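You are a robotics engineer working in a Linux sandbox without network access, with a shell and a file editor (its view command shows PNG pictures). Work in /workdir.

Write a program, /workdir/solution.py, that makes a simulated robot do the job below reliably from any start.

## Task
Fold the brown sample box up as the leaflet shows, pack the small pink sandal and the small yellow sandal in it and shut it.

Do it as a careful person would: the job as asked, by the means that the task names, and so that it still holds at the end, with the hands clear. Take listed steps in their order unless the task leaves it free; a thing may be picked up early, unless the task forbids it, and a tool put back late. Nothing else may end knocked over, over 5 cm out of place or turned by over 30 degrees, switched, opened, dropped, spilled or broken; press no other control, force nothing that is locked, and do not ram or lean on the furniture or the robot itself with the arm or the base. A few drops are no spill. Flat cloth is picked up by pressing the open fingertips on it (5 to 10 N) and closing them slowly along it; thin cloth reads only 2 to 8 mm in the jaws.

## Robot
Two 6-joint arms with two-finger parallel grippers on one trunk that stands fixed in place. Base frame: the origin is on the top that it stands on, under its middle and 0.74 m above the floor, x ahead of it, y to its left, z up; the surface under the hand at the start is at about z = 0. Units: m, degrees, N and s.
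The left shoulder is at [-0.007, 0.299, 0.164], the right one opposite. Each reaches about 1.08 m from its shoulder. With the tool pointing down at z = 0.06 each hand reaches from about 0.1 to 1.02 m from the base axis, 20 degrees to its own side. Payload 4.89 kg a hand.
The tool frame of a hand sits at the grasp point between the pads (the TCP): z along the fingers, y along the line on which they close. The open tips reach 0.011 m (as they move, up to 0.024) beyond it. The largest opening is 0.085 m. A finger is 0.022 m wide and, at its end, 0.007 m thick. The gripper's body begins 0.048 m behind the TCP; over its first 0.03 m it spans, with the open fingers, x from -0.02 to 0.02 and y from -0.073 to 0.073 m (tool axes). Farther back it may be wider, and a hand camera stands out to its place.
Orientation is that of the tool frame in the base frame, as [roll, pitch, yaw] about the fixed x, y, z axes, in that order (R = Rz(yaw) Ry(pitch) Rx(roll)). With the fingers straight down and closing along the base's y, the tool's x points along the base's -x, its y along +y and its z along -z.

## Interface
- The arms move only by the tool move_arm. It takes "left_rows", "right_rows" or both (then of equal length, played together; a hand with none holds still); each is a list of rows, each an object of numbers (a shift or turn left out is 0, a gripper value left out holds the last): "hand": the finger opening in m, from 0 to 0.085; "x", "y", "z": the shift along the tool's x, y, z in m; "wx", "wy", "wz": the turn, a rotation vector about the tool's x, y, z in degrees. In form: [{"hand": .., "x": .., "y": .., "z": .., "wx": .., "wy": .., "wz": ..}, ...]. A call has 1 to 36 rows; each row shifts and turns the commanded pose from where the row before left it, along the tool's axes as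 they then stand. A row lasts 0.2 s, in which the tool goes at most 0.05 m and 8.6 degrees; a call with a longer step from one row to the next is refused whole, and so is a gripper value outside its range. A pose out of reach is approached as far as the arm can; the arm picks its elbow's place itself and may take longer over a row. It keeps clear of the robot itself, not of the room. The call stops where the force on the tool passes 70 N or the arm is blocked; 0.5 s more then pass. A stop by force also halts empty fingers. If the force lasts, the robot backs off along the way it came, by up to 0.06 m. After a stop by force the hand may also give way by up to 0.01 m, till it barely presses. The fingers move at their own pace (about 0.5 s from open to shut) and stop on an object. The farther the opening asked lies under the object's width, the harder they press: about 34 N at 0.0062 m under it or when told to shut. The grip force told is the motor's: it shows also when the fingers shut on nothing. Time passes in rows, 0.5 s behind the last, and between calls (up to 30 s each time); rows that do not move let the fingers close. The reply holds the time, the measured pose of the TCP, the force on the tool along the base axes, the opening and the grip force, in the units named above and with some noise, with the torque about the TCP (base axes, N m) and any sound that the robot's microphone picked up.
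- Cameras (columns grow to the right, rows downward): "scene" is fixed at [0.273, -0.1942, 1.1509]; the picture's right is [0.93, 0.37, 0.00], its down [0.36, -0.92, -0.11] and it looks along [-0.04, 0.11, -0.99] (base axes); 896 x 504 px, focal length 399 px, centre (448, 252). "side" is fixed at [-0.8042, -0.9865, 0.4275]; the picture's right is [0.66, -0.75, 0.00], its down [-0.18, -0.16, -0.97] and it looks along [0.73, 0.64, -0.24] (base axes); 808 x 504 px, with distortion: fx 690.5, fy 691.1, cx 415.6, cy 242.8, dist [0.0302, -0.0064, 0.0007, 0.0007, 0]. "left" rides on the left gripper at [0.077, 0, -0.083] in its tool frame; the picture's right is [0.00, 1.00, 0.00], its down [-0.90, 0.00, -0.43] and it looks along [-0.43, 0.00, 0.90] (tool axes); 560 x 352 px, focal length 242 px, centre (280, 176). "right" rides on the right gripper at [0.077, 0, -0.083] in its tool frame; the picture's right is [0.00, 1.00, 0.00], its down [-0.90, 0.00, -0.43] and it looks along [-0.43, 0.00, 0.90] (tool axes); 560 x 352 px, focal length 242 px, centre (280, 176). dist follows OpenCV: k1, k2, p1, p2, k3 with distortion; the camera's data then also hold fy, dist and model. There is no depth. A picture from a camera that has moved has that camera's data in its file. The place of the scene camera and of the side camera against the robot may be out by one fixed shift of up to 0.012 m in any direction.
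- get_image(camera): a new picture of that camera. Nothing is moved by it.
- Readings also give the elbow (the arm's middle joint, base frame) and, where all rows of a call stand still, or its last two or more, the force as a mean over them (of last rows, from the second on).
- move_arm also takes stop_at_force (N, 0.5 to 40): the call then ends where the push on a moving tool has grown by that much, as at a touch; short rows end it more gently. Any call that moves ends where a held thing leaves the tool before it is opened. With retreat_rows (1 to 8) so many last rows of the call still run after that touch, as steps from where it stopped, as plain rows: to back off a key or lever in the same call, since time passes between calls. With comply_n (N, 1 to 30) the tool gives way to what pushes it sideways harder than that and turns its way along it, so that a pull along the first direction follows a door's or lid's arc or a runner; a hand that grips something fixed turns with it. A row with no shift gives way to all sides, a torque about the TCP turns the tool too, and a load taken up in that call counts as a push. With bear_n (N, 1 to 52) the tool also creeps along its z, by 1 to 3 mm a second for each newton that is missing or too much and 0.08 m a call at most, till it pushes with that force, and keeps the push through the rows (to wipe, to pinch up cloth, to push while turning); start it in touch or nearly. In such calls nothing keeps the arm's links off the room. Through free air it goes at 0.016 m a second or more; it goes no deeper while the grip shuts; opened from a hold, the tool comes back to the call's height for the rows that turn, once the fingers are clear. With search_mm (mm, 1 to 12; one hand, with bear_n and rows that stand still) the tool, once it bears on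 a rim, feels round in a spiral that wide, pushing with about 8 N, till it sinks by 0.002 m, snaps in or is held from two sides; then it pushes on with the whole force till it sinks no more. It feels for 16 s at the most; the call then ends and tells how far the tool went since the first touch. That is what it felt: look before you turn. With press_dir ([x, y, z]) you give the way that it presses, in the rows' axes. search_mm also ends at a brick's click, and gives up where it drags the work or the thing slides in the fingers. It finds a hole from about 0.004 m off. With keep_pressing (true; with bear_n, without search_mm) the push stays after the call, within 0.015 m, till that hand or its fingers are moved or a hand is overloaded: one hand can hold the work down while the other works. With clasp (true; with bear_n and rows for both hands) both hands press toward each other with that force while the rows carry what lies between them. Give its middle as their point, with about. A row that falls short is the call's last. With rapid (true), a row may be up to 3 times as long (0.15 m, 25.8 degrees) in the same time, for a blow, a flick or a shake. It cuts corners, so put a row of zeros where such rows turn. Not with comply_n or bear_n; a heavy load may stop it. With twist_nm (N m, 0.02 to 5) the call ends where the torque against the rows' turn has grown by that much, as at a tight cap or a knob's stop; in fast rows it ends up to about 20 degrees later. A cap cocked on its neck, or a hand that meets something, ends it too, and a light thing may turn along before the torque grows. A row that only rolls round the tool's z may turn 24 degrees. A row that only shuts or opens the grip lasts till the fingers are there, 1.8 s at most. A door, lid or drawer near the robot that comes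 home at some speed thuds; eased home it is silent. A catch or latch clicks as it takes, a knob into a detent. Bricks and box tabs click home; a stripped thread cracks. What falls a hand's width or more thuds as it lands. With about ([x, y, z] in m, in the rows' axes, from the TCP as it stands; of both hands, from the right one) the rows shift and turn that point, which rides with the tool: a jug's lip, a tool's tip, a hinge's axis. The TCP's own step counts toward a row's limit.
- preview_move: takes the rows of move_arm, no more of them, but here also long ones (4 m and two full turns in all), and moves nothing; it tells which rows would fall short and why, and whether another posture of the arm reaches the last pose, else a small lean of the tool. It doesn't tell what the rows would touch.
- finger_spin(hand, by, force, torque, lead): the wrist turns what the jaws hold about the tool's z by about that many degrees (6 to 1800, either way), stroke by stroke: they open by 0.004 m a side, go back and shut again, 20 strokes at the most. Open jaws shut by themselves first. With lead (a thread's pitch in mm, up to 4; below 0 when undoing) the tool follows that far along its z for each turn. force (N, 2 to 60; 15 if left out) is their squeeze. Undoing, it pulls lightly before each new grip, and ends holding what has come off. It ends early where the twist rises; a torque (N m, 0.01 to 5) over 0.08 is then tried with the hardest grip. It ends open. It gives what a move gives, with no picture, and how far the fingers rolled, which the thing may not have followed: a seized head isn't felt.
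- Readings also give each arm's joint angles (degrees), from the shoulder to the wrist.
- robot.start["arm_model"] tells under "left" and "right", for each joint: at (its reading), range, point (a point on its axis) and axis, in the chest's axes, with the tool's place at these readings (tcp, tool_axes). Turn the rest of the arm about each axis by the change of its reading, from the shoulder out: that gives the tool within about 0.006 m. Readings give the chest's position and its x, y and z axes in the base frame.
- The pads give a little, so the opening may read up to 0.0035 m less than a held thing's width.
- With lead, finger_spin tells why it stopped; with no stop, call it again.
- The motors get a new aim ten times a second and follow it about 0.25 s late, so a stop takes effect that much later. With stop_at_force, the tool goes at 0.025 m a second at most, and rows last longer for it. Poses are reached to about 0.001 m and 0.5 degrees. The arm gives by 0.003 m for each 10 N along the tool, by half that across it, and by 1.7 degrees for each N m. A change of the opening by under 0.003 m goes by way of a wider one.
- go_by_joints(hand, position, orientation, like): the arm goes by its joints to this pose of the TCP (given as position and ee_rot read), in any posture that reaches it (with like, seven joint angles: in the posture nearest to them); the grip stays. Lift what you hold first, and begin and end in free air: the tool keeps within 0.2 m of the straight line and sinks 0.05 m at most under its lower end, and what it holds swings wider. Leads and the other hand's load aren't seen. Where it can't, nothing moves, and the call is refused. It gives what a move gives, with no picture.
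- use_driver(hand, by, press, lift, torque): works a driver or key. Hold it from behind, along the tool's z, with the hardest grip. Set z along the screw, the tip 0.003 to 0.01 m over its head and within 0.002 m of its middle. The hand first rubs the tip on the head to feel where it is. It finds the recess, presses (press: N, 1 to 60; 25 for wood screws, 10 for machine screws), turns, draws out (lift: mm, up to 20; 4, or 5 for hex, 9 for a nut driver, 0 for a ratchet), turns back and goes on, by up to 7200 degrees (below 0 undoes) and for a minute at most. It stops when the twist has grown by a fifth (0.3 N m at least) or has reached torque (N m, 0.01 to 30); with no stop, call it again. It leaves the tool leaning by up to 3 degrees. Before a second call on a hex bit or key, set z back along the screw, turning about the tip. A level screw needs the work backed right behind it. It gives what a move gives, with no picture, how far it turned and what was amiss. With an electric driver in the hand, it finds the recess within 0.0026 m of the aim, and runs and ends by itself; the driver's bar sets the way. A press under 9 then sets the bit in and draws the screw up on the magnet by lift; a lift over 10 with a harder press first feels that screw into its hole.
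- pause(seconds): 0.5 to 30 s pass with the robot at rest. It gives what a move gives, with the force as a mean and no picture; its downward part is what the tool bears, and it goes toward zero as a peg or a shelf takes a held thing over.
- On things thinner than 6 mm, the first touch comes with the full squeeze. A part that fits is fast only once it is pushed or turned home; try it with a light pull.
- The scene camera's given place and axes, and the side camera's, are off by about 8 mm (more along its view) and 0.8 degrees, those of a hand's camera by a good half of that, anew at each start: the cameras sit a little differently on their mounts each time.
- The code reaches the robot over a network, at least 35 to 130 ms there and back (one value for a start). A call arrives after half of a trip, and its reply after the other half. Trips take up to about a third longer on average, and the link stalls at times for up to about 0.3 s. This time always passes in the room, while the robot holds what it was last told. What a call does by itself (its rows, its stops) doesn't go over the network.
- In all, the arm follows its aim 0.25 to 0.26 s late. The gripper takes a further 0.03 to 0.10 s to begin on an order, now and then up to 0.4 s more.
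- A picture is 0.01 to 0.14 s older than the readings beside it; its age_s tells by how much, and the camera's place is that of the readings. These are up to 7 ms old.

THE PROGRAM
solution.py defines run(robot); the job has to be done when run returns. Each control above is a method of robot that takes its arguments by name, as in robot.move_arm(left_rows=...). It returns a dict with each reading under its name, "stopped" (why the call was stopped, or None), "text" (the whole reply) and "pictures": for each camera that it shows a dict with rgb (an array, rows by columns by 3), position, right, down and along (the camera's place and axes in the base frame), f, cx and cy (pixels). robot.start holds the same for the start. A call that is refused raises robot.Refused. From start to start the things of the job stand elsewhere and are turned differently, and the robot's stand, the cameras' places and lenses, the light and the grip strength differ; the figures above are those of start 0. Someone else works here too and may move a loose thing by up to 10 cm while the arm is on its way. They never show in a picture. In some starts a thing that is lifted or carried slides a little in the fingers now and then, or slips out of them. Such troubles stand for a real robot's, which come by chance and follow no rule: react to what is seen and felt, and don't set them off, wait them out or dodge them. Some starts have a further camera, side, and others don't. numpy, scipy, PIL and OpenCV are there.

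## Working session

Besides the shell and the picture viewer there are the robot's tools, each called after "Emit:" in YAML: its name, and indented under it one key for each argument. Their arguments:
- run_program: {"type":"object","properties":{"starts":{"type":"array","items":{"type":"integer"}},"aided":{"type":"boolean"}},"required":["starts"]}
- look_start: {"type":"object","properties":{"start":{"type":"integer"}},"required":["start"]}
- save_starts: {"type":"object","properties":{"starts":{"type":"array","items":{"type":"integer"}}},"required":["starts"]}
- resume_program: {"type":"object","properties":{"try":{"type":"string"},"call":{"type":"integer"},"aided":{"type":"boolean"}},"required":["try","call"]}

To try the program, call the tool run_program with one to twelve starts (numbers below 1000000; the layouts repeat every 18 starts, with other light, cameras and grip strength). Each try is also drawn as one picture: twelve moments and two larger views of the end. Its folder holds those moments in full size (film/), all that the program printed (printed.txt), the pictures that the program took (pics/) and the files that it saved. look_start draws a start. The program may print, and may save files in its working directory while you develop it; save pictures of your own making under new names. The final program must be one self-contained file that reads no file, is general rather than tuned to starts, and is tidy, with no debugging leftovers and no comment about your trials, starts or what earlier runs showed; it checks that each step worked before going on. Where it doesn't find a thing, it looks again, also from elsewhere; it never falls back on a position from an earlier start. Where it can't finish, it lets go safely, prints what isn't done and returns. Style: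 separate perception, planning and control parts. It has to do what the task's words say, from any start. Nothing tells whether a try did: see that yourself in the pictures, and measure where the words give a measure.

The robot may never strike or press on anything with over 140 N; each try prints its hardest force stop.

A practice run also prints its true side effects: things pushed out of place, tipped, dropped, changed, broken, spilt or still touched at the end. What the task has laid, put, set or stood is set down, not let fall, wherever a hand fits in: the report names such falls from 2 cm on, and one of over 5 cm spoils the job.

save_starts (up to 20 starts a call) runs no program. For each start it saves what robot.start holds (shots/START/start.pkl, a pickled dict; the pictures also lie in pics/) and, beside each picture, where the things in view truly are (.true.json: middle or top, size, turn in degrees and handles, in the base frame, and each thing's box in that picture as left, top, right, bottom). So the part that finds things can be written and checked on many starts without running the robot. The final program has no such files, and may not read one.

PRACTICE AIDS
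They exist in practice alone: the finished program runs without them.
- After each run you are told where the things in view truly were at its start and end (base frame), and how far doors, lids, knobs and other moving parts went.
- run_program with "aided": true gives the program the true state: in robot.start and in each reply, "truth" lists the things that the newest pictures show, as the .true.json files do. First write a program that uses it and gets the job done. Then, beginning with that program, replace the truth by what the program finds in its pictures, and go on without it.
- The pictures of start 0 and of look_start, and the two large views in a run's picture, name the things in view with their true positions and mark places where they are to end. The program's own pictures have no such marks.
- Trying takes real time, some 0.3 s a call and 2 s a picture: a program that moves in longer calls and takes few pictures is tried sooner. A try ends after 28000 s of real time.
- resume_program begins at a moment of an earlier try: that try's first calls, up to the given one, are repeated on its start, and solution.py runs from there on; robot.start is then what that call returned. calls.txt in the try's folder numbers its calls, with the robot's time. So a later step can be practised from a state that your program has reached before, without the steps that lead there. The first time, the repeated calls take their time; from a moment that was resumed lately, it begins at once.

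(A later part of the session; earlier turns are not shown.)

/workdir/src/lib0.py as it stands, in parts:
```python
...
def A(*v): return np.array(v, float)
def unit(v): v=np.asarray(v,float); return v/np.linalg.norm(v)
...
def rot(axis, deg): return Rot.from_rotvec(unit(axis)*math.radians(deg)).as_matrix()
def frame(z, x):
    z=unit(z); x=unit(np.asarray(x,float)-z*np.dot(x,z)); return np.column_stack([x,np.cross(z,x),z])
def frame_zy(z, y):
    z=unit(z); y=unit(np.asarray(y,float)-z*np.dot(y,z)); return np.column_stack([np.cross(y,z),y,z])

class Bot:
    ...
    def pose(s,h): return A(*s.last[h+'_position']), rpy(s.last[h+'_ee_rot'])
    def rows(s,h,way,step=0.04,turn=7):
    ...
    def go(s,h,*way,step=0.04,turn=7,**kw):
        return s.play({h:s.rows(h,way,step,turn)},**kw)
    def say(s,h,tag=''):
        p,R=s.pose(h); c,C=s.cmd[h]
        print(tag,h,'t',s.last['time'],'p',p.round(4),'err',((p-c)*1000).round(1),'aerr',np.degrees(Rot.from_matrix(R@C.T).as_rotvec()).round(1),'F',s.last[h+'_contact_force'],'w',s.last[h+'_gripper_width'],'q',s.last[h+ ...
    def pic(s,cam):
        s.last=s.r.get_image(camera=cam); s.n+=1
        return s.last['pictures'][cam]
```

```bash
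cd /workdir; ls runs/003_start0/pics/*.png; cat > tools/mont.py <<'E'
import sys,cv2,numpy as np
# mont.py out cols scale files...   (file suffix :r rotates by 180)
out,cols,sc=sys.argv[1],int(sys.argv[2]),float(sys.argv[3])
ims=[]
for f in sys.argv[4:]:
    r=f.endswith(':r'); f=f[:-2] if r else f
    im=cv2.imread(f)
    if r: im=im[::-1,::-1].copy()
    im=cv2.resize(im,None,fx=sc,fy=sc,interpolation=cv2.INTER_CUBIC if sc>1 else cv2.INTER_AREA)
    cv2.putText(im,f.split('/')[-1][:-4],(5,18),0,0.6,(0,0,255),2)
    ims.append(im)
H=max(i.shape[0] for i in ims);W=max(i.shape[1] for i in ims)
ims=[cv2.copyMakeBorder(i,0,H-i.shape[0],0,W-i.shape[1],0) for i in ims]
while len(ims)%cols: ims.append(np.zeros_like(ims[0]))
cv2.imwrite(out,np.vstack([np.hstack(ims[i:i+cols]) for i in range(0,len(ims),cols)]),[cv2.IMWRITE_JPEG_QUALITY,90])
E
cd runs/003_start0/pics; python3 /workdir/tools/mont.py /workdir/v/a.jpg 2 1.6 $(ls 0*_right.png | tail -n 4 | sed 's/$/:r/'); python3 /workdir/tools/mont.py /workdir/v/b.jpg 2 1.4 $(ls 0*_left.png | tail -n 4)
```

```text
runs/003_start0/pics/000_left.png
runs/003_start0/pics/000_right.png
runs/003_start0/pics/000_scene.png
runs/003_start0/pics/000_side.png
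runs/003_start0/pics/005_right.png
runs/003_start0/pics/007_right.png
runs/003_start0/pics/009_right.png
runs/003_start0/pics/011_right.png
runs/003_start0/pics/015_left.png
runs/003_start0/pics/018_left.png
runs/003_start0/pics/020_left.png
runs/003_start0/pics/022_left.png
runs/003_start0/pics/023_scene.png
runs/003_start0/pics/024_side.png
```

View /workdir/v/a.jpg

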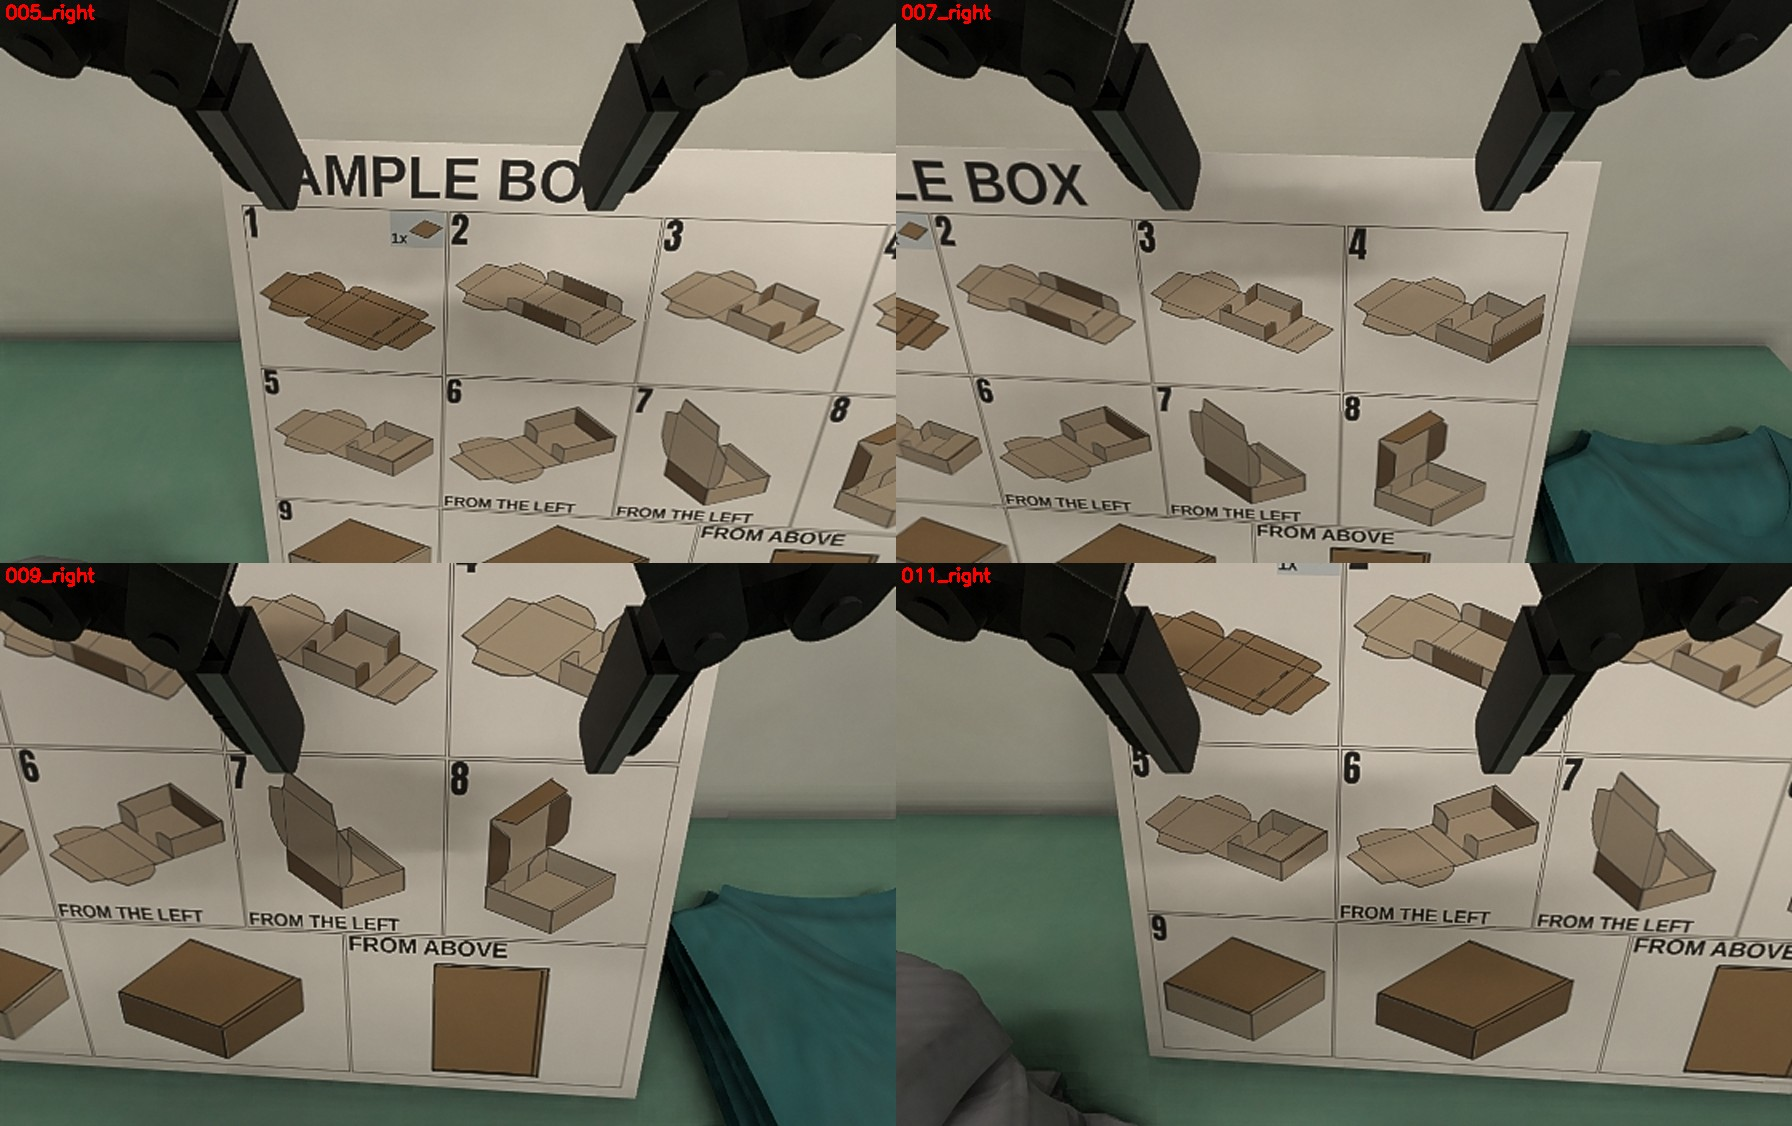

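View /workdir/v/b.jpg

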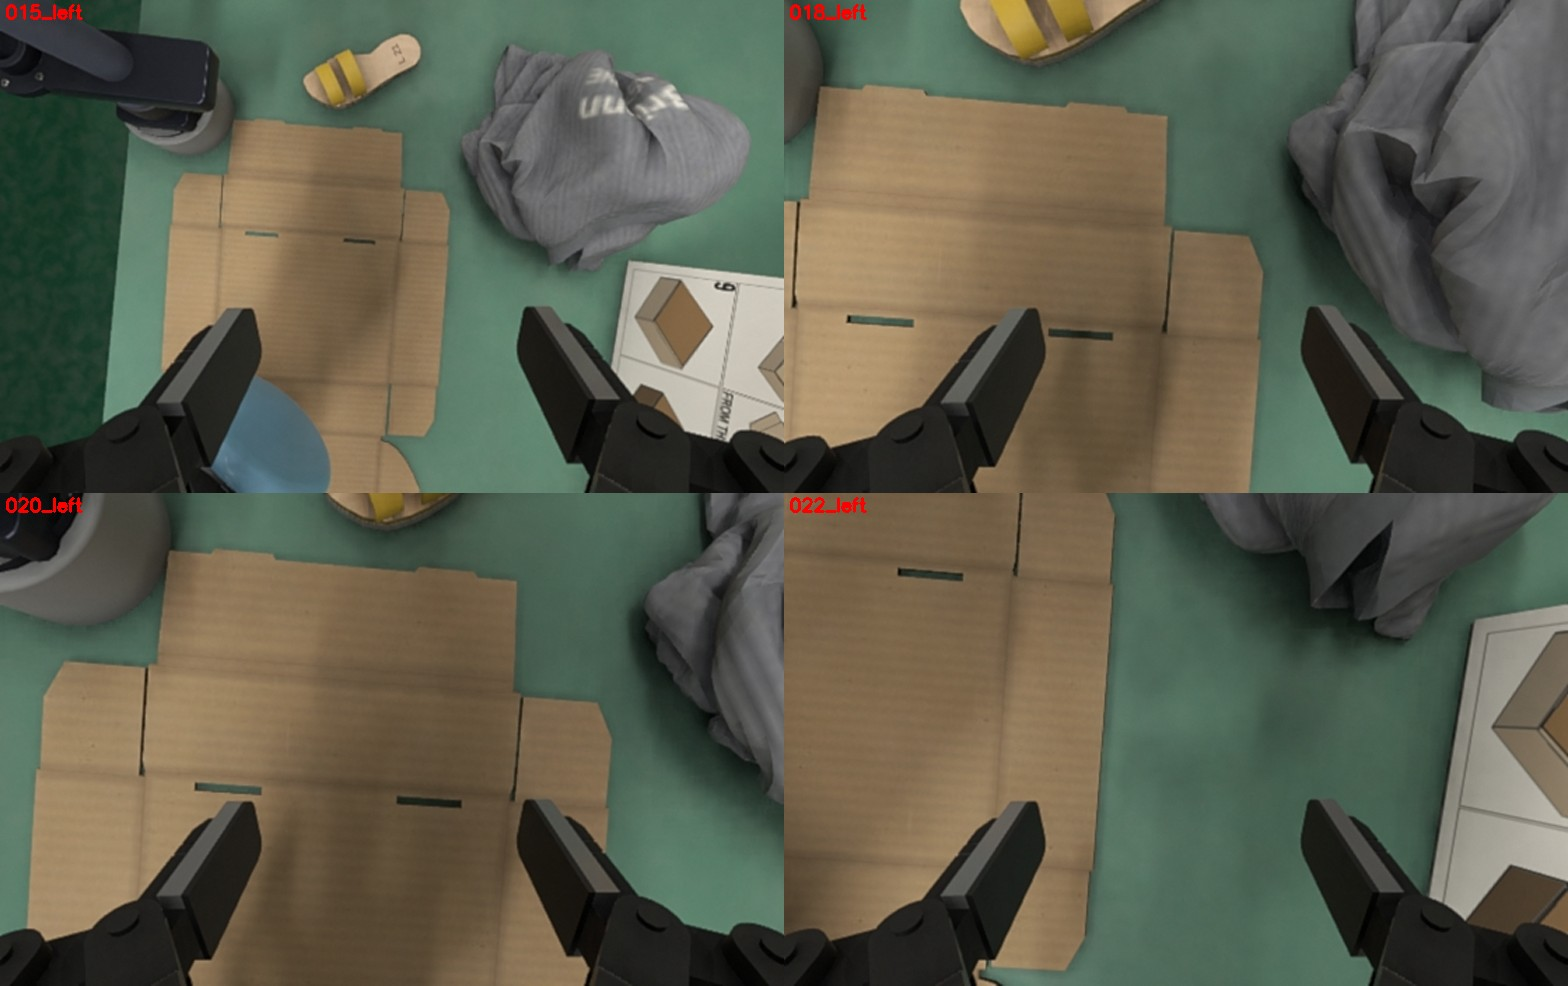

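```bash
cd /workdir; cat > src/e1.py <<'E'
def prev(b,h,*way):
    p,R=b.cmd[h]; rows=[]
    for q,Q in way:
        d=R.T@(q-p); w=np.degrees(Rot.from_matrix(R.T@Q).as_rotvec())
        rows.append({a:float(v) for a,v in dict(x=d[0],y=d[1],z=d[2],wx=w[0],wy=w[1],wz=w[2]).items()}); p,R=q,Q
    return b.r.preview_move(**{h+'_rows':rows})['text']
def down(yaw): return frame([0,0,-1],[math.cos(math.radians(yaw)),math.sin(math.radians(yaw)),0])
def run(robot):
    b=Bot(robot)
    b.go('left',(A(0.45,0.3,0.4),None))
    b.go('right',(A(0.4,-0.35,0.25),None))
    for yaw in (180,90,-90):
      for ang in (45,):
        for r in (0.3,0.25,0.2,0.17):
            p=A(0.06+r*math.cos(math.radians(ang)),-0.42+r*math.sin(math.radians(ang)),0.015)
            print(yaw,ang,r,prev(b,'right',(A(0.4,-0.35,0.2),down(yaw)),(p,down(yaw))))
    b.go('right',(A(0.45,-0.5,0.35),None))
    for yaw in (180,90,0):
        for p in [(0.3,-0.2),(0.15,-0.2),(0.05,-0.2),(0.3,-0.35),(0.3,-0.42),(0.05,0.2),(0.1,0.05)]:
            print('L',yaw,p,prev(b,'left',(A(0.35,0.1,0.25),down(yaw)),(A(*p,0.2),down(yaw)),(A(*p,0.015),down(yaw))))
E
cat src/lib0.py src/e1.py > solution.py; python3 - <<'E'
import json,glob
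for s in range(18):
    T={}
    for f in glob.glob(f'/workdir/shots/{s}/pics/*.true.json'):
        for o in json.load(open(f))['things']: T[o['name']]=o
    print(s,[(n[:12],T[n]['centre'][:2],T[n].get('yaw')) for n in sorted(T) if 'shirt' in n or 'leaflet' in n])
print(sorted(T))
E
```

```text
0 [('box leaflet', [0.609, -0.33], -93.0), ('folded teal ', [0.484, -0.719], -91.0), ('grey t-shirt', [0.43, -0.019], None)]
1 [('blue t-shirt', [0.125, -0.689], None), ('box leaflet', [0.63, -0.261], -90.0), ('folded teal ', [0.484, -0.669], -91.0), ('grey t-shirt', [0.43, 0.031], None)]
2 [('box leaflet', [0.614, -0.329], -86.0), ('folded teal ', [0.484, -0.719], -91.0), ('grey t-shirt', [0.43, -0.019], None)]
3 [('blue t-shirt', [0.125, -0.739], None), ('box leaflet', [0.645, -0.304], -92.0), ('folded teal ', [0.484, -0.719], -91.0), ('grey t-shirt', [0.43, -0.019], None)]
4 [('box leaflet', [0.626, -0.286], -88.0), ('folded teal ', [0.484, -0.719], -91.0), ('grey t-shirt', [0.43, -0.019], None)]
5 [('box leaflet', [0.607, -0.296], -91.0), ('folded teal ', [0.484, -0.719], -91.0), ('grey t-shirt', [0.429, -0.019], None)]
6 [('box leaflet', [0.627, -0.326], -95.0), ('folded teal ', [0.484, -0.719], -91.0), ('grey t-shirt', [0.43, -0.019], None)]
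7 [('box leaflet', [0.627, -0.299], -92.0), ('grey t-shirt', [0.43, -0.019], None)]
8 [('box leaflet', [0.627, -0.323], -89.0), ('folded teal ', [0.484, -0.719], -91.0), ('grey t-shirt', [0.43, -0.019], None)]
9 [('box leaflet', [0.61, -0.319], -93.0), ('folded teal ', [0.484, -0.719], -91.0), ('grey t-shirt', [0.43, -0.019], None)]
10 [('box leaflet', [0.645, -0.289], -91.0), ('folded teal ', [0.484, -0.719], -91.0), ('grey t-shirt', [0.43, -0.019], None)]
11 [('blue t-shirt', [0.125, -0.739], None), ('box leaflet', [0.596, -0.331], -88.0), ('folded teal ', [0.484, -0.719], -91.0), ('grey t-shirt', [0.43, -0.019], None)]
12 [('box leaflet', [0.638, -0.274], -90.0), ('grey t-shirt', [0.43, 0.031], None)]
13 [('box leaflet', [0.627, -0.297], -85.0), ('folded teal ', [0.467, -0.724], -89.0), ('grey t-shirt', [0.43, -0.019], None)]
14 [('blue t-shirt', [0.125, -0.739], None), ('box leaflet', [0.638, -0.316], -91.0), ('folded teal ', [0.484, -0.719], -91.0), ('grey t-shirt', [0.43, -0.019], None)]
15 [('blue t-shirt', [0.125, -0.739], None), ('box leaflet', [0.614, -0.333], -89.0), ('folded teal ', [0.484, -0.719], -91.0), ('grey t-shirt', [0.43, -0.019], None)]
16 [('box leaflet', [0.621, -0.329], -89.0), ('folded teal ', [0.484, -0.719], -91.0), ('grey t-shirt', [0.43, -0.019], None)]
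17 [('folded teal ', [0.484, -0.719], -91.0), ('grey t-shirt', [0.43, -0.019], None)]
['bent shank', 'brown sample box', 'brown sample box front wall', 'brown sample box inner wall', 'brown sample box inside', 'brown sample box left back ear', 'brown sample box left front ear', 'brown sample box left lid wing', 'brown sample box lid flap', 'brown sample box wall top', 'folded teal t-shirt', 'grey t-shirt', 'jewel stud', 'small pink sandal', 'small yellow sandal']
```

Emit:
run_program:
  starts: [0]

```text
start 0: the program ran to its end; ended at 9 s after 36 calls; force stops 0; side effects: none; picture: runs/004_start0/film.png
truly, at the start (base frame, m): brown sample box middle [0.153, -0.208, 0.002], turned -178.0 degrees; small pink sandal middle [0.058, 0.243, 0.015], turned 25.0 degrees; brown sample box inside top [0.153, -0.21, 0.003], turned -178.0 degrees; small yellow sandal middle [0.193, 0.066, 0.015], turned -149.0 degrees; box leaflet middle [0.609, -0.33, 0.133], turned -93.0 degrees; grey t-shirt middle [0.43, -0.019, 0.047]; folded teal t-shirt middle [0.467, -0.724, 0.029], turned -89.0 degrees; folded teal t-shirt middle [0.484, -0.719, 0.009], turned -91.0 degrees; brown sample box left lid wing middle [0.28, -0.434, 0.002], turned to 0.0 degrees (shut 90.0, open 0.0); jewel stud middle [0.438, 0.234, 0.022], turned 0.0 degrees; brown sample box left back ear middle [0.287, -0.317, 0.002], turned to 0.0 degrees (shut 90.0, open 0.0); low glitter strap middle [0.524, 0.302, 0.025], turned 0.0 degrees; tall silver strap middle [0.47, 0.302, 0.034], turned 0.0 degrees; brown sample box left front ear middle [0.28, -0.092, 0.002], turned to -0.0 degrees (shut 90.0, open 0.0)
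truly, at the end (base frame, m): brown sample box middle [0.153, -0.208, 0.002], turned -178.0 degrees; small pink sandal middle [0.058, 0.243, 0.015], turned 25.0 degrees; brown sample box inside top [0.153, -0.21, 0.003], turned -178.0 degrees; small yellow sandal middle [0.193, 0.066, 0.015], turned -149.0 degrees; box leaflet middle [0.609, -0.33, 0.133], turned -93.0 degrees; tall silver strap middle [0.47, 0.302, 0.034], turned 0.0 degrees; padded heel pin middle [0.498, 0.386, 0.033], turned 0.0 degrees; low glitter strap middle [0.524, 0.302, 0.025], turned 0.0 degrees; jewel stud middle [0.438, 0.234, 0.022], turned 0.0 degrees; brown sample box left lid wing middle [0.28, -0.434, 0.002], turned to 0.0 degrees (shut 90.0, open 0.0); folded teal t-shirt middle [0.467, -0.724, 0.029], turned -89.0 degrees; right footbed middle [0.311, 0.294, 0.033], turned 0.0 degrees; folded teal t-shirt middle [0.484, -0.719, 0.009], turned -91.0 degrees; right slotted sole middle [0.311, 0.405, 0.033], turned 0.0 degrees; pegged heel middle [0.494, 0.458, 0.026], turned 0.0 degrees; bent shank middle [0.257, 0.212, 0.035], turned 0.0 degrees
truly, parts that move: brown sample box left lid wing turns from 90 (shut) to 0 (open) degrees: 0 at the start, 0 to 0 on the way, 0 at the end; brown sample box left back ear turns from 90 (shut) to 0 (open) degrees: 0 at the start, 0 to 0 on the way, 0 at the end; brown sample box left front ear turns from 90 (shut) to 0 (open) degrees: -0 at the start, -0 to -0 on the way, -0 at the end; brown sample box left side turns from 90 (shut) to 0 (open) degrees: 0 at the start, 0 to 0 on the way, 0 at the end; brown sample box back wall turns from 90 (shut) to 0 (open) degrees: -0 at the start, -0 to -0 on the way, -0 at the end; brown sample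 box lid turns from 90 (shut) to 0 (open) degrees: 0 at the start, 0 to 0 on the way, 0 at the end
y row is in reach
L 90 (0.15, -0.2) left hand would fall short: row 2, 3 (row 2: the arm would meet the other arm; short by 0.012 m and 0.0 degrees; no clear posture reaches the last pose from here; it does with the tool turned by [-15.0, 0.0, 0.0] degrees about the base axes)
L 90 (0.05, -0.2) left hand would fall short: row 2, 3 (row 2: the arm would meet the other arm; short by 0.098 m and 0.0 degrees; no clear posture reaches the last pose from here; it does with the tool turned by [0.0, -15.0, 0.0] degrees about the base axes)
L 90 (0.3, -0.35) every row is in reach
L 90 (0.3, -0.42) every row is in reach
L 90 (0.05, 0.2) left hand would fall short: row 3 (row 3: the arm would meet the robot's body; short by 0.042 m and 0.0 degrees; no clear posture reaches the last pose from here; it does with the tool turned by [11.0, 11.0, 0.0] degrees about the base axes)
L 90 (0.1, 0.05) every row is in reach
L 0 (0.3, -0.2) left hand would fall short: row 1, 2, 3 (row 1: joint 6 at its end (1 is at the shoulder); short by 0.044 m and 29.0 degrees; another posture of the arm reaches the last pose)
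L 0 (0.15, -0.2) left hand would fall short: row 1, 2, 3 (row 1: joint 6 at its end (1 is at the shoulder); short by 0.044 m and 29.0 degrees; no clear posture reaches the last pose from here; it does with the tool turned by [-30.0, 0.0, 0.0] degrees about the base axes)
L 0 (0.05, -0.2) left hand would fall short: row 1, 2, 3 (row 1: joint 6 at its end (1 is at the shoulder); short by 0.044 m and 29.0 degrees; no clear posture reaches the last pose from here; it does with the tool turned by [0.0, -15.0, 0.0] degrees about the base axes)
L 0 (0.3, -0.35) left hand would fall short: row 1, 2, 3 (row 1: joint 6 at its end (1 is at the shoulder); short by 0.044 m and 29.0 degrees; another posture of the arm reaches the last pose)
L 0 (0.3, -0.42) left hand would fall short: row 1, 2, 3 (row 1: joint 6 at its end (1 is at the shoulder); short by 0.044 m and 29.0 degrees; another posture of the arm reaches the last pose)
L 0 (0.05, 0.2) left hand would fall short: row 1, 2, 3 (row 1: joint 6 at its end (1 is at the shoulder); short by 0.044 m and 29.0 degrees; no clear posture reaches the last pose from here; it does with the tool turned by [15.0, 0.0, 0.0] degrees about the base axes)
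L 0 (0.1, 0.05) left hand would fall short: row 1, 2, 3 (row 1: joint 6 at its end (1 is at the shoulder); short by 0.044 m and 29.0 degrees; another posture of the arm reaches the last pose)
```

```bash
cd /workdir; head -n 27 runs/004_start0/printed.txt | cut -c1-190; python3 tools/mont.py v/a.jpg 2 1 shots/0/pics/000_side.png runs/003_start0/pics/024_side.png shots/1/pics/000_side.png shots/2/pics/000_side.png
```

```text
180 45 0.3 every row is in reach
180 45 0.25 right hand would fall short: row 2 (row 2: the arm would meet the robot's body; short by 0.019 m and 0.0 degrees; no clear posture reaches the last pose from here; it does with t
180 45 0.2 right hand would fall short: row 2 (row 2: the arm would meet the robot's body; short by 0.077 m and 0.0 degrees; no clear posture reaches the last pose from here; it does with th
180 45 0.17 right hand would fall short: row 2 (row 2: the arm would meet the robot's body; short by 0.109 m and 0.0 degrees; no clear posture reaches the last pose from here; it does with t
90 45 0.3 every row is in reach
90 45 0.25 right hand would fall short: row 2 (row 2: the arm would meet the robot's body; short by 0.012 m and 0.0 degrees; no clear posture reaches the last pose from here; it does with th
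90 45 0.2 right hand would fall short: row 2 (row 2: the arm would meet the robot's body; short by 0.058 m and 0.0 degrees; another posture of the arm reaches the last pose)
90 45 0.17 right hand would fall short: row 2 (row 2: the arm would meet the robot's body; short by 0.078 m and 0.0 degrees; no clear posture reaches the last pose from here; it does with th
-90 45 0.3 every row is in reach
-90 45 0.25 right hand would fall short: row 2 (row 2: the arm would meet the robot's body; short by 0.012 m and 0.0 degrees; no clear posture reaches the last pose from here; it does with t
-90 45 0.2 right hand would fall short: row 2 (row 2: the arm would meet the robot's body; short by 0.058 m and 0.0 degrees; another posture of the arm reaches the last pose)
-90 45 0.17 right hand would fall short: row 2 (row 2: the arm would meet the robot's body; short by 0.078 m and 0.0 degrees; no clear posture reaches the last pose from here; it does with t
L 180 (0.3, -0.2) every row is in reach
L 180 (0.15, -0.2) left hand would fall short: row 2, 3 (row 2: the arm would meet the other arm; short by 0.054 m and 0.0 degrees; no clear posture reaches the last pose from here; it does 
L 180 (0.05, -0.2) left hand would fall short: row 2, 3 (row 2: the arm would meet the other arm; short by 0.093 m and 0.0 degrees; no clear posture reaches the last pose from here; it does 
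L 180 (0.3, -0.35) left hand would fall short: row 3 (row 3: the arm would meet the other arm; short by 0.073 m and 0.0 degrees; another posture of the arm reaches the last pose)
L 180 (0.3, -0.42) every row is in reach
L 180 (0.05, 0.2) left hand would fall short: row 3 (row 3: the arm would meet the robot's body; short by 0.041 m and 0.0 degrees; no clear posture reaches the last pose from here; it does w
L 180 (0.1, 0.05) every row is in reach
L 90 (0.3, -0.2) every row is in reach
L 90 (0.15, -0.2) left hand would fall short: row 2, 3 (row 2: the arm would meet the other arm; short by 0.012 m and 0.0 degrees; no clear posture reaches the last pose from here; it does w
L 90 (0.05, -0.2) left hand would fall short: row 2, 3 (row 2: the arm would meet the other arm; short by 0.098 m and 0.0 degrees; no clear posture reaches the last pose from here; it does w
L 90 (0.3, -0.35) every row is in reach
L 90 (0.3, -0.42) every row is in reach
L 90 (0.05, 0.2) left hand would fall short: row 3 (row 3: the arm would meet the robot's body; short by 0.042 m and 0.0 degrees; no clear posture reaches the last pose from here; it does wi
L 90 (0.1, 0.05) every row is in reach
L 0 (0.3, -0.2) left hand would fall short: row 1, 2, 3 (row 1: joint 6 at its end (1 is at the shoulder); short by 0.044 m and 29.0 degrees; another posture of the arm reaches the last pose
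```

View /workdir/v/a.jpg

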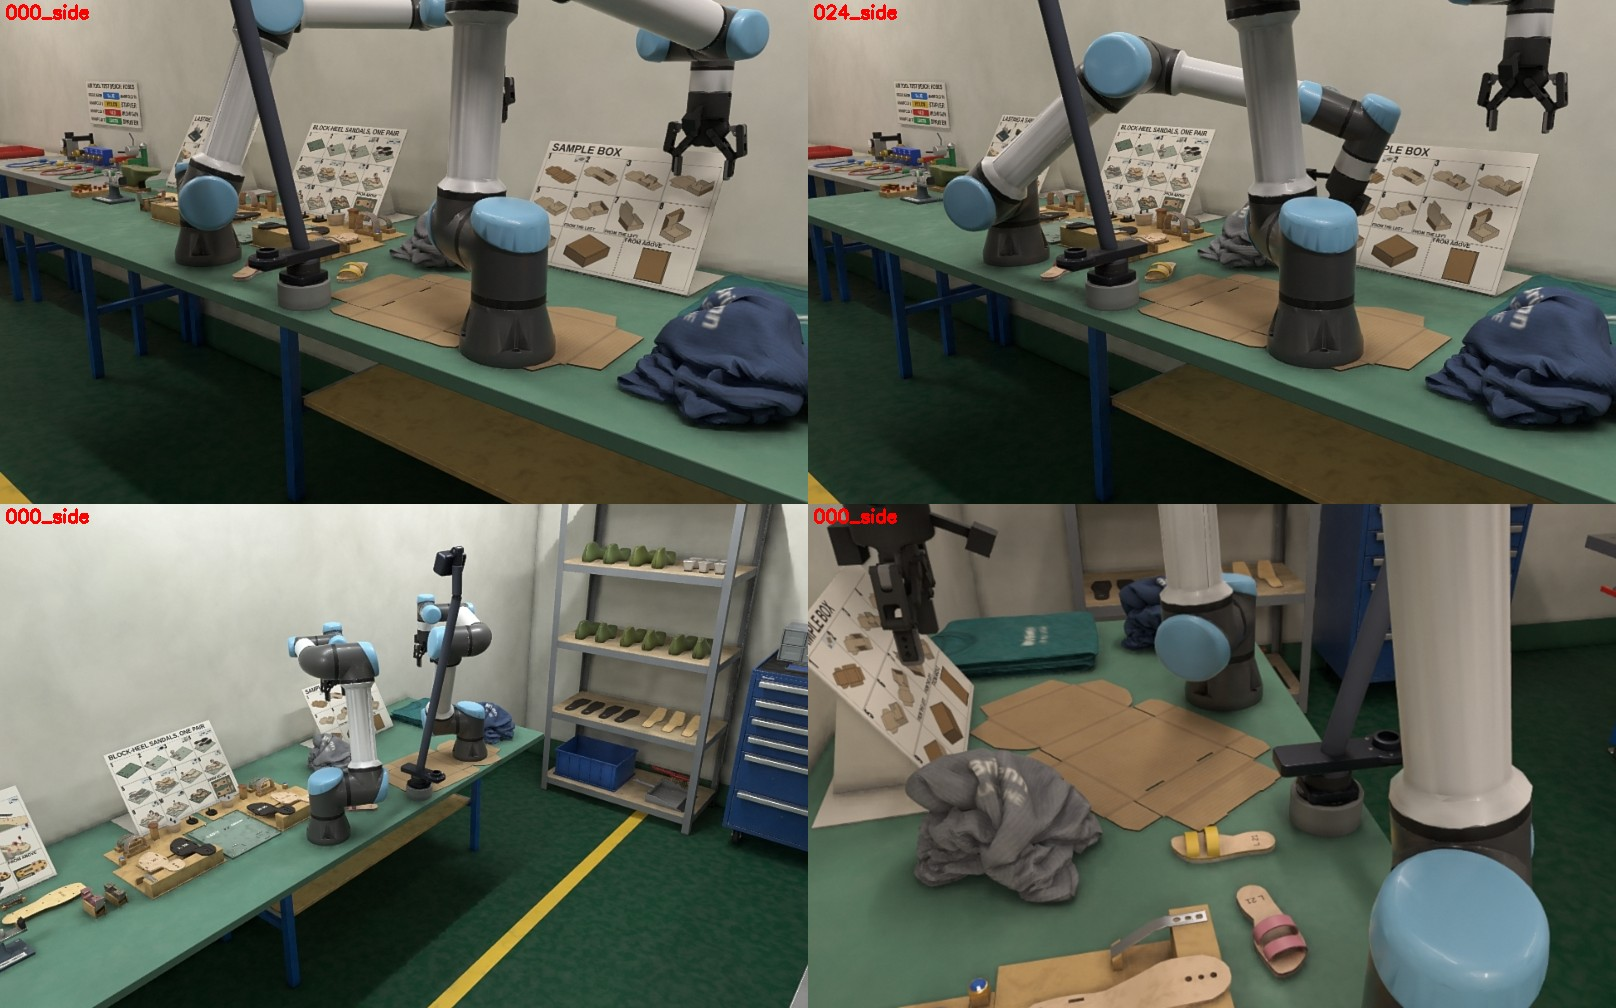

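```bash
cd /workdir; cat > src/kin.py <<'E'
SIDE={'right':1.0,'left':-1.0}
LIM=np.array([[-170,170],[-95,112],[2,164],[-66,273],[-170,170],[-175,175]],float)
def tip_reach(w): return 0.011+math.sqrt(0.0575**2-(w/2-0.0057)**2)-0.044
def ik(h,p,R,flip=1):
    m=A(1,SIDE[h],1); z=R[:,2]*m; x=R[:,0]*m; B=A(0.06,-0.42,0.164); Z=A(0,0,1)
    W=p*m-0.242*z; w=W-B; rho=math.hypot(w[0],w[1])
    if rho<0.135: return None
    phi=math.atan2(w[1],w[0])-math.asin(0.134/rho)
    e=A(math.cos(phi),math.sin(phi),0); n=A(-e[1],e[0],0)
    d=np.cross(z,n)
    if np.linalg.norm(d)<0.05: return None
    d=unit(d)*flip
    w2=W-0.1*d; r=(w2-B)@e; hh=(w2-B)[2]; D=math.hypot(r,hh)
    c=(D*D-0.425**2-0.392**2)/(2*0.425*0.392)
    if abs(c)>1: return None
    q3=math.acos(c); q2=math.atan2(r,hh)-math.atan2(0.392*math.sin(q3),0.425+0.392*math.cos(q3))
    q4=q2+q3-math.atan2(-d[2],d@e)
    q5=flip*math.acos(np.clip(z@n,-1,1)); q6=math.atan2(np.cross(-d,x)@z,-d@x)
    q=np.degrees([phi,q2,q3,q4,q5,q6]); q[3]=(q[3]+66)%360-66
    ua=math.sin(q2)*e+math.cos(q2)*Z; fa=math.sin(q2+q3)*e+math.cos(q2+q3)*Z
    S=B+0.138*n; E=B+0.007*n+0.425*ua; w1=E+0.392*fa
    caps=[('base',B-0.1*Z,B+0.02*Z,0.06),('sh',S-0.1*n,S+0.02*n,0.06),('ua',S,S+0.4*ua,0.05),('el',E+0.02*n,E+0.14*n,0.055),
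          ('fa',E+0.01*fa,E+0.39*fa,0.038),('w1',w1-0.02*n,w1+0.12*n,0.04),('w2',w2-0.01*d,w2+0.11*d,0.04),('w3',W-0.02*z,W+0.06*z,0.04)]
    return q,[(k,a*m,b*m,r) for k,a,b,r in caps]
def hand_caps(p,R,w):
    T=lambda *v:p+R@A(*v); t=tip_reach(w)
    out=[('palm',T(0,0,-0.15),T(0,0,-0.10),0.042),('cam',T(0.08,-0.008,-0.09),T(0.08,0.008,-0.09),0.024)]
    for s in (1,-1):
        out+=[('pad',T(-0.006,s*(w/2+0.004),t-0.005),T(-0.006,s*(w/2+0.008),t-0.04),0.006),('pad',T(0.006,s*(w/2+0.004),t-0.005),T(0.006,s*(w/2+0.008),t-0.04),0.006),
              ('fol',T(0,s*(w/2+0.012),t-0.045),T(0,s*(w/2+0.02),t-0.052),0.014),('cpl',T(0,s*(w/2+0.022),t-0.052),T(0,s*(0.052+w*0.12),-0.065-w*0.25),0.011),
              ('spr',T(0,s*(w/2+0.008),t-0.05),T(0,s*0.013,-0.077),0.018)]
    return out
def seg_dist(a0,a1,b0,b1):
    u=a1-a0; v=b1-b0; w=a0-b0
    a=(u*u).sum(-1)+1e-12; b=(u*v).sum(-1); c=(v*v).sum(-1)+1e-12; d=(u*w).sum(-1); e=(v*w).sum(-1)
    den=a*c-b*b
    s=np.clip(np.where(den>1e-14,(b*e-c*d)/np.maximum(den,1e-14),0),0,1)
    t=np.clip((b*s+e)/c,0,1); s=np.clip((b*t-d)/a,0,1)
    return np.linalg.norm(w+s[...,None]*u-t[...,None]*v,axis=-1)
def gap(C,D):
    f=lambda C,i:np.array([c[i] for c in C])
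    g=seg_dist(f(C,1)[:,None],f(C,2)[:,None],f(D,1)[None],f(D,2)[None])-f(C,3)[:,None]-f(D,3)[None]
    i,j=np.unravel_index(g.argmin(),g.shape); return float(g[i,j]),C[i][0]+'-'+D[j][0]
POLE=[('pole',A(0,0,0.0),A(0,0,0.04),0.05),('pole',A(0.03,0,0.085),A(-0.1,0,0.085),0.035),('pole',A(-0.01,0,0.09),A(-0.16,0,1.0),0.02)]
def body(h,p,R,w=0.0,flip=1):
    s=ik(h,p,R,flip)
    if s is None: return None
    q,caps=s; hc=hand_caps(p,R,w)
    return dict(q=q,caps=caps+hc,lim=float(np.min(np.minimum(q-LIM[:,0],LIM[:,1]-q))),self=min(gap(caps[5:]+hc,caps[:3]),gap(hc,caps[4:5])),pole=gap(caps[1:]+hc,POLE))
E
cat > /tmp/t.py <<'E'
exec(open('/workdir/src/lib0.py').read()); exec(open('/workdir/src/kin.py').read())
def down(yaw): return frame([0,0,-1],[math.cos(math.radians(yaw)),math.sin(math.radians(yaw)),0])
print(ik('right',A(0.5606,-0.5218,0.2374),down(180))[0],ik('left',A(0.5609,-0.011,0.3214),down(180))[0])
print(ik('left',A(0.2382,-0.1553,0.2954),rot([0,0,1],6.3)@frame([0,0,-1],[0,1,0])@frame([-0.43,0,0.9],[0.9,0,0.43]).T)[0])
for yaw in (180,90):
  for r in (0.3,0.28,0.27,0.26,0.25):
    b=body('right',A(0.06+r*.707,-0.42+r*.707,0.015),down(yaw),0.085); print(yaw,r,b['q'].round(),b['self'])
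rb=body('right',A(0.45,-0.5,0.35),down(180),0.085)
for yaw,p in [(180,(0.15,-0.2,0.2)),(90,(0.15,-0.2,0.2)),(90,(0.158,-0.19,0.2)),(180,(0.18,-0.155,0.2)),(180,(0.3,-0.35,0.088)),(180,(0.3,-0.35,0.015)),(180,(0.3,-0.42,0.015)),(90,(0.3,-0.35,0.015)),(90,(0.05,0.2,0.057)),(180,(0.1,0.05,0.015))]:
    b=body('left',A(*p),down(yaw),0.085); print(yaw,p,gap(b['caps'],rb['caps']),b['self'],b['pole'])
E
python3 /tmp/t.py
```

```text
[-26.7018732    2.22474635 103.96233782 106.18708418  90.
 -26.7018732 ] [29.01062172 21.40285601 68.05501717 89.45787319 90.         29.01062172]
[ 63.4374243   29.52373426  57.42825484  62.80955769  98.5863673
 -18.42304318]
180 0.3 [ 18.  -6. 153. 147.  90.  18.] (0.07711107146262759, 'w2-ua')
180 0.28 [ 16. -10. 156. 146.  90.  16.] (0.059672529395421545, 'w2-ua')
180 0.27 [ 15. -12. 157. 145.  90.  15.] (0.05098763902687463, 'w2-ua')
180 0.26 [ 14. -14. 159. 144.  90.  14.] (0.04237607004409001, 'w2-ua')
180 0.25 [ 13. -17. 160. 143.  90.  13.] (0.032861469467178994, 'w1-base')
90 0.3 [ 18.  -6. 153. 147.  90. 108.] (0.07711107146262759, 'w2-ua')
90 0.28 [ 16. -10. 156. 146.  90. 106.] (0.059672529395421545, 'w2-ua')
90 0.27 [ 15. -12. 157. 145.  90. 105.] (0.05098763902687463, 'w2-ua')
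90 0.26 [ 14. -14. 159. 144.  90. 104.] (0.04237607004409001, 'w2-ua')
90 0.25 [ 13. -17. 160. 143.  90. 103.] (0.032861469467178994, 'w1-base')
180 (0.15, -0.2, 0.2) (-0.017639942891402936, 'fol-ua') (0.10732980772321268, 'palm-fa') (0.1417809529989916, 'w2-pole')
90 (0.15, -0.2, 0.2) (0.004775040255503286, 'palm-ua') (0.10732980772321268, 'palm-fa') (0.1417809529989916, 'w2-pole')
90 (0.158, -0.19, 0.2) (0.01750675993345914, 'palm-ua') (0.10733409665697341, 'palm-fa') (0.14292378964206454, 'w2-pole')
180 (0.18, -0.155, 0.2) (0.028211539573316735, 'pad-sh') (0.10734674878649966, 'palm-fa') (0.14643428645563553, 'w2-pole')
180 (0.3, -0.35, 0.088) (0.013305488362865242, 'cam-sh') (0.10731375299031365, 'palm-fa') (0.08061913589635476, 'el-pole')
180 (0.3, -0.35, 0.015) (0.028930766691525223, 'cam-sh') (0.10738720645752503, 'palm-fa') (0.07840481516871207, 'el-pole')
180 (0.3, -0.42, 0.015) (0.04971103447871483, 'w2-sh') (0.10727673227934159, 'palm-fa') (0.06309587059117668, 'el-pole')
90 (0.3, -0.35, 0.015) (0.046516247760567175, 'w2-sh') (0.10738720645752503, 'palm-fa') (0.07840481516871207, 'el-pole')
90 (0.05, 0.2, 0.057) (0.3794185742026252, 'w2-ua') (0.021935523526463496, 'cam-sh') (0.1365040983213203, 'palm-pole')
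180 (0.1, 0.05, 0.015) (0.21199776330650694, 'cpl-sh') (0.10740970175998879, 'palm-fa') (-0.01248118660154797, 'cam-pole')
```

```bash
cd /workdir; cat > src/dev.py <<'E'
def down(yaw): return frame([0,0,-1],[math.cos(math.radians(yaw)),math.sin(math.radians(yaw)),0])
def truth(b): return {t['name'].replace('brown sample box','').strip() or 'box':t for t in b.last.get('truth',[])}
def boxframe(b):
    t=truth(b)['box']; return A(*t['centre'][:2],0), rot([0,0,1],t['yaw']+180)
def angs(b,tag=''):
    T=truth(b); x=T.get('box',{})
    sh=lambda k:''.join(w[0] for w in k.split()) if ' ' in k else k
    print(tag,'#%d'%b.n,'box',x.get('centre'),x.get('yaw'),x.get('tilt'),{sh(k):v['now'] for k,v in sorted(T.items()) if 'now' in v},'FL',b.last['left_contact_force'],'FR',b.last['right_contact_force'],notes(b))
def notes(b):
    import re
    return [l for l in b.last['text'].split('\n') if not re.match(r'(time|left_|right_|chest|left joints|right joints)',l)]
E
cat > src/e1.py <<'E'
def run(robot):
    b=Bot(robot); o,Rb=boxframe(b); u,v,Z=Rb.T
    P=lambda a,c,z:o+a*u+c*v+z*Z
    # left holds, right lifts the left side
    b.go('right',(A(0.42,-0.35,0.25),frame_zy(-Z,u)@rot([0,0,1],0),0.0)); b.say('right')
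    RH=rot(u,-25)@frame(-Z,v); RH=rot(v,-15)@RH
    tip=P(-0.02,0.06,0.003)
    b.go('left',(tip-RH[:,2]*0.1+Z*0.1,RH,0.0),(tip-RH[:,2]*0.024+Z*0.015,RH)); b.say('left')
    b.go('left',(tip-RH[:,2]*0.024-Z*0.004,RH),stop_at_force=6); b.say('left'); angs(b)
    b.last=robot.move_arm(left_rows=[{}]*5,bear_n=12,keep_pressing=True); b.say('left'); angs(b)
    R=frame_zy(-Z,u); vv=-0.05
    b.go('right',(P(0.175,vv,0.1),R),(P(0.175,vv,0.032),R)); b.say('right')
    b.pic('right'); b.pic('side'); b.pic('left'); b.pic('scene')
    b.go('right',(P(0.175,vv,0.02),R),stop_at_force=2); b.say('right','table')
    b.go('right',(P(0.175,vv,0.0248),R)); b.say('right')
    b.go('right',(P(0.160,vv,0.0248),R),stop_at_force=3,step=0.002); b.say('right','edge'); angs(b)
    ue=(b.pose('right')[0]-o)@u-0.102; print('ue',ue)
    L=0.058
    off=ue-L-0.001
    def at(a): a=math.radians(a); return P(0.102+L*math.cos(a)+off,vv,0.0248+L*math.sin(a))
    for a0,a1 in [(0,10),(10,25),(25,45)]:
        b.go('right',*[(at(a),R) for a in np.linspace(a0,a1,5)[1:]]); angs(b,a1)
    b.pic('side')
    b.go('right',(P(0.175,vv,0.06),R)); angs(b,'rel')
    b.pic('side')
E
cat src/lib0.py src/kin.py src/dev.py src/e1.py > solution.py
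```

```text
(no output)
```

Emit:
run_program:
  starts: [2]
  aided: true

```text
start 2: the program ran to its end; ended at 19 s after 18 calls; force stops 0; side effects: none; picture: runs/005_start2/film.png
truly, at the start (base frame, m): brown sample box middle [0.231, -0.219, 0.002], turned -142.0 degrees; small pink sandal middle [0.132, 0.197, 0.015], turned 99.0 degrees; brown sample box inside top [0.232, -0.221, 0.003], turned -142.0 degrees; small yellow sandal middle [0.154, 0.043, 0.015], turned -4.0 degrees; grey t-shirt middle [0.43, -0.019, 0.047]; box leaflet middle [0.614, -0.329, 0.133], turned -86.0 degrees; brown sample box lid flap middle [0.434, -0.482, 0.002], turned to 0.0 degrees (shut 90.0, open 0.0); folded teal t-shirt middle [0.467, -0.724, 0.029], turned -89.0 degrees; brown sample box left side middle [0.334, -0.139, 0.002], turned to 0.0 degrees (shut 90.0, open 0.0); folded teal t-shirt middle [0.484, -0.719, 0.009], turned -91.0 degrees; jewel stud middle [0.438, 0.234, 0.022], turned 0.0 degrees; brown sample box left front ear middle [0.265, -0.05, 0.002], turned to -0.0 degrees (shut 90.0, open 0.0); brown sample box left back ear middle [0.403, -0.228, 0.002], turned to 0.0 degrees (shut 90.0, open 0.0); brown sample box left lid wing middle [0.466, -0.328, 0.002], turned to 0.0 degrees (shut 90.0, open 0.0); bent shank middle [0.257, 0.212, 0.035], turned 0.0 degrees; brown sample box lid middle [0.37, -0.398, 0.002], turned to 0.0 degrees (shut 90.0, open 0.0)
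truly, at the end (base frame, m): brown sample box middle [0.229, -0.221, 0.002], turned -142.0 degrees; small pink sandal middle [0.132, 0.197, 0.015], turned 99.0 degrees; brown sample box inside top [0.23, -0.222, 0.003], turned -142.0 degrees; small yellow sandal middle [0.154, 0.043, 0.015], turned -4.0 degrees; brown sample box left side middle [0.333, -0.141, 0.002], turned to -0.0 degrees (shut 90.0, open 0.0); brown sample box left back ear middle [0.402, -0.23, 0.002], turned to 0.1 degrees (shut 90.0, open 0.0); grey t-shirt middle [0.43, -0.019, 0.047]; brown sample box front wall middle [0.158, -0.129, 0.002], turned to -0.0 degrees (shut 90.0, open 0.0); brown sample box wall top middle [0.139, -0.104, 0.002], turned to -0.0 degrees (shut 90.0, open 0.0); brown sample box inner wall middle [0.119, -0.079, 0.002], turned to 0.0 degrees (shut 90.0, open 0.0); brown sample box left front ear middle [0.263, -0.052, 0.002], turned to 0.0 degrees (shut 90.0, open 0.0); brown sample box back wall middle [0.3, -0.312, 0.002], turned to 0.0 degrees (shut 90.0, open 0.0); brown sample box left lid wing middle [0.465, -0.329, 0.002], turned to 0.0 degrees (shut 90.0, open 0.0); brown sample box right front ear middle [0.057, -0.212, 0.002], turned to 0.0 degrees (shut 90.0, open 0.0); brown sample box right side middle [0.126, -0.301, 0.002], turned to 0.0 degrees (shut 90.0, open 0.0); brown sample box lid middle [0.368, -0.399, 0.002], turned to -0.0 degrees (shut 90.0, open 0.0)
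truly, parts that move: brown sample box lid flap turns from 90 (shut) to 0 (open) degrees: 0 at the start, 0 to 0 on the way, 0 at the end; brown sample box left side turns from 90 (shut) to 0 (open) degrees: 0 at the start, 0 to 0 on the way, -0 at the end; brown sample box left front ear turns from 90 (shut) to 0 (open) degrees: -0 at the start, -0 to -0 on the way, 0 at the end; brown sample box left back ear turns from 90 (shut) to 0 (open) degrees: 0 at the start, 0 to 0.1 on the way, 0.1 at the end; brown sample box left lid wing turns from 90 (shut) to 0 (open) degrees: 0 at the start, 0 to 0 on the way, 0 at the end; brown sample box lid turns from 90 (shut) to 0 (open) degrees: 0 at the start, 0 to 0 on the way, -0 at the end; brown sample box back wall turns from 90 (shut) to 0 (open) degrees: -0 at the start, -0 to -0 on the way, 0 at the end; brown sample box right lid wing turns from 90 (shut) to 0 (open) degrees: 0 at the start, 0 to 0 on the way, 0 at the end
w 0.0 q [74.2, 14.0, 0.0, 111.1, 141.4, 111.0, 21.5]
 #3 box [0.231, -0.219, 0.002] -142.0 0 {'bw': -0.0, 'fw': -0.0, 'iw': -0.0, 'lbe': 0.0, 'lfe': -0.0, 'llw': 0.0, 'ls': 0.0, 'lid': 0.0, 'rfe': -0.0, 'rs': 0.0, 'wt': -0.0} FL [-0.4, 0.0, -0.2] FR [0.8, -1.0, -0.3] []
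 right t 10.1 p [ 0.3987 -0.1502  0.0327] err [-1.   0.5  0.7] aerr [0.1 0.1 0.2] F [-0.7, 0.6, -0.3] w 0.0002 q [20.5, 9.5, 0.0, 132.4, 141.8, 89.9, 72.3]
STOP stopped in row 1 (right hand): the force on the tool changed by as much as was asked; the commanded pose now lies on the row's line, as far along as the tool got
table right t 11.6 p [ 0.3995 -0.1512  0.0238] err [0. 0. 0.] aerr [0. 0. 0.] F [-1.3, 0.1, 1.3] w 0.0002 q [20.3, 10.7, 0.0, 132.9, 143.7, 89.9, 72.1]
 right t 12.3 p [ 0.3994 -0.1513  0.0248] err [-0.3 -0.6  0. ] aerr [-0.2  0.2 -0.2] F [-0.2, 0.5, -0.3] w 0.0002 q [20.4, 10.7, 0.0, 132.6, 143.0, 90.1, 72.7]
STOP stopped in row 8 (right hand): the force on the tool changed by as much as was asked; the commanded pose now lies on the row's line, as far along as the tool got
edge right t 14.6 p [ 0.39   -0.1584  0.0254] err [0. 0. 0.] aerr [0. 0. 0.] F [-0.8, -0.4, 0.7] w 0.0002 q [19.9, 9.2, 0.0, 134.4, 143.4, 90.1, 72.1]
 #11 box [0.229, -0.221, 0.002] -142.0 0 {'bw': 0.0, 'fw': -0.0, 'iw': -0.0, 'lbe': 0.1, 'lfe': 0.0, 'llw': 0.0, 'ls': -0.0, 'lid': -0.0, 'rfe': 0.0, 'rs': 0.0, 'wt': -0.0} FL [-0.6, 0.9, -0.1] FR [-0.8, -0.4, 0.7] ["stopped in row 8 (right hand): the force on the tool changed by as much as was asked; the commanded pose now lies on the row's line, as far along as the tool got"]
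ue 0.06060279522820371
10 #12 box [0.229, -0.221, 0.002] -142.0 0 {'bw': 0.0, 'fw': -0.0, 'iw': 0.0, 'lbe': 0.1, 'lfe': 0.0, 'llw': 0.0, 'ls': -0.0, 'lid': -0.0, 'rfe': 0.0, 'rs': 0.0, 'wt': -0.0} FL [0.9, -1.5, 0.5] FR [-0.5, 0.5, -0.8] []
25 #13 box [0.229, -0.221, 0.002] -142.0 0 {'bw': 0.0, 'fw': -0.0, 'iw': 0.0, 'lbe': 0.1, 'lfe': 0.0, 'llw': 0.0, 'ls': -0.0, 'lid': -0.0, 'rfe': 0.0, 'rs': 0.0, 'wt': -0.0} FL [0.2, -0.1, 1.0] FR [0.5, 0.0, -0.5] []
45 #14 box [0.229, -0.221, 0.002] -142.0 0 {'bw': 0.0, 'fw': -0.0, 'iw': 0.0, 'lbe': 0.1, 'lfe': 0.0, 'llw': 0.0, 'ls': -0.0, 'lid': -0.0, 'rfe': 0.0, 'rs': 0.0, 'wt': -0.0} FL [0.4, 0.2, 0.3] FR [-0.2, -0.4, -1.1] []
rel #16 box [0.229, -0.221, 0.002] -142.0 0 {'bw': 0.0, 'fw': -0.0, 'iw': 0.0, 'lbe': 0.1, 'lfe': 0.0, 'llw': 0.0, 'ls': -0.0, 'lid': -0.0, 'rfe': 0.0, 'rs': 0.0, 'wt': -0.0} FL [0.0, 0.5, 0.6] FR [-0.8, -0.5, -0.1] []
```

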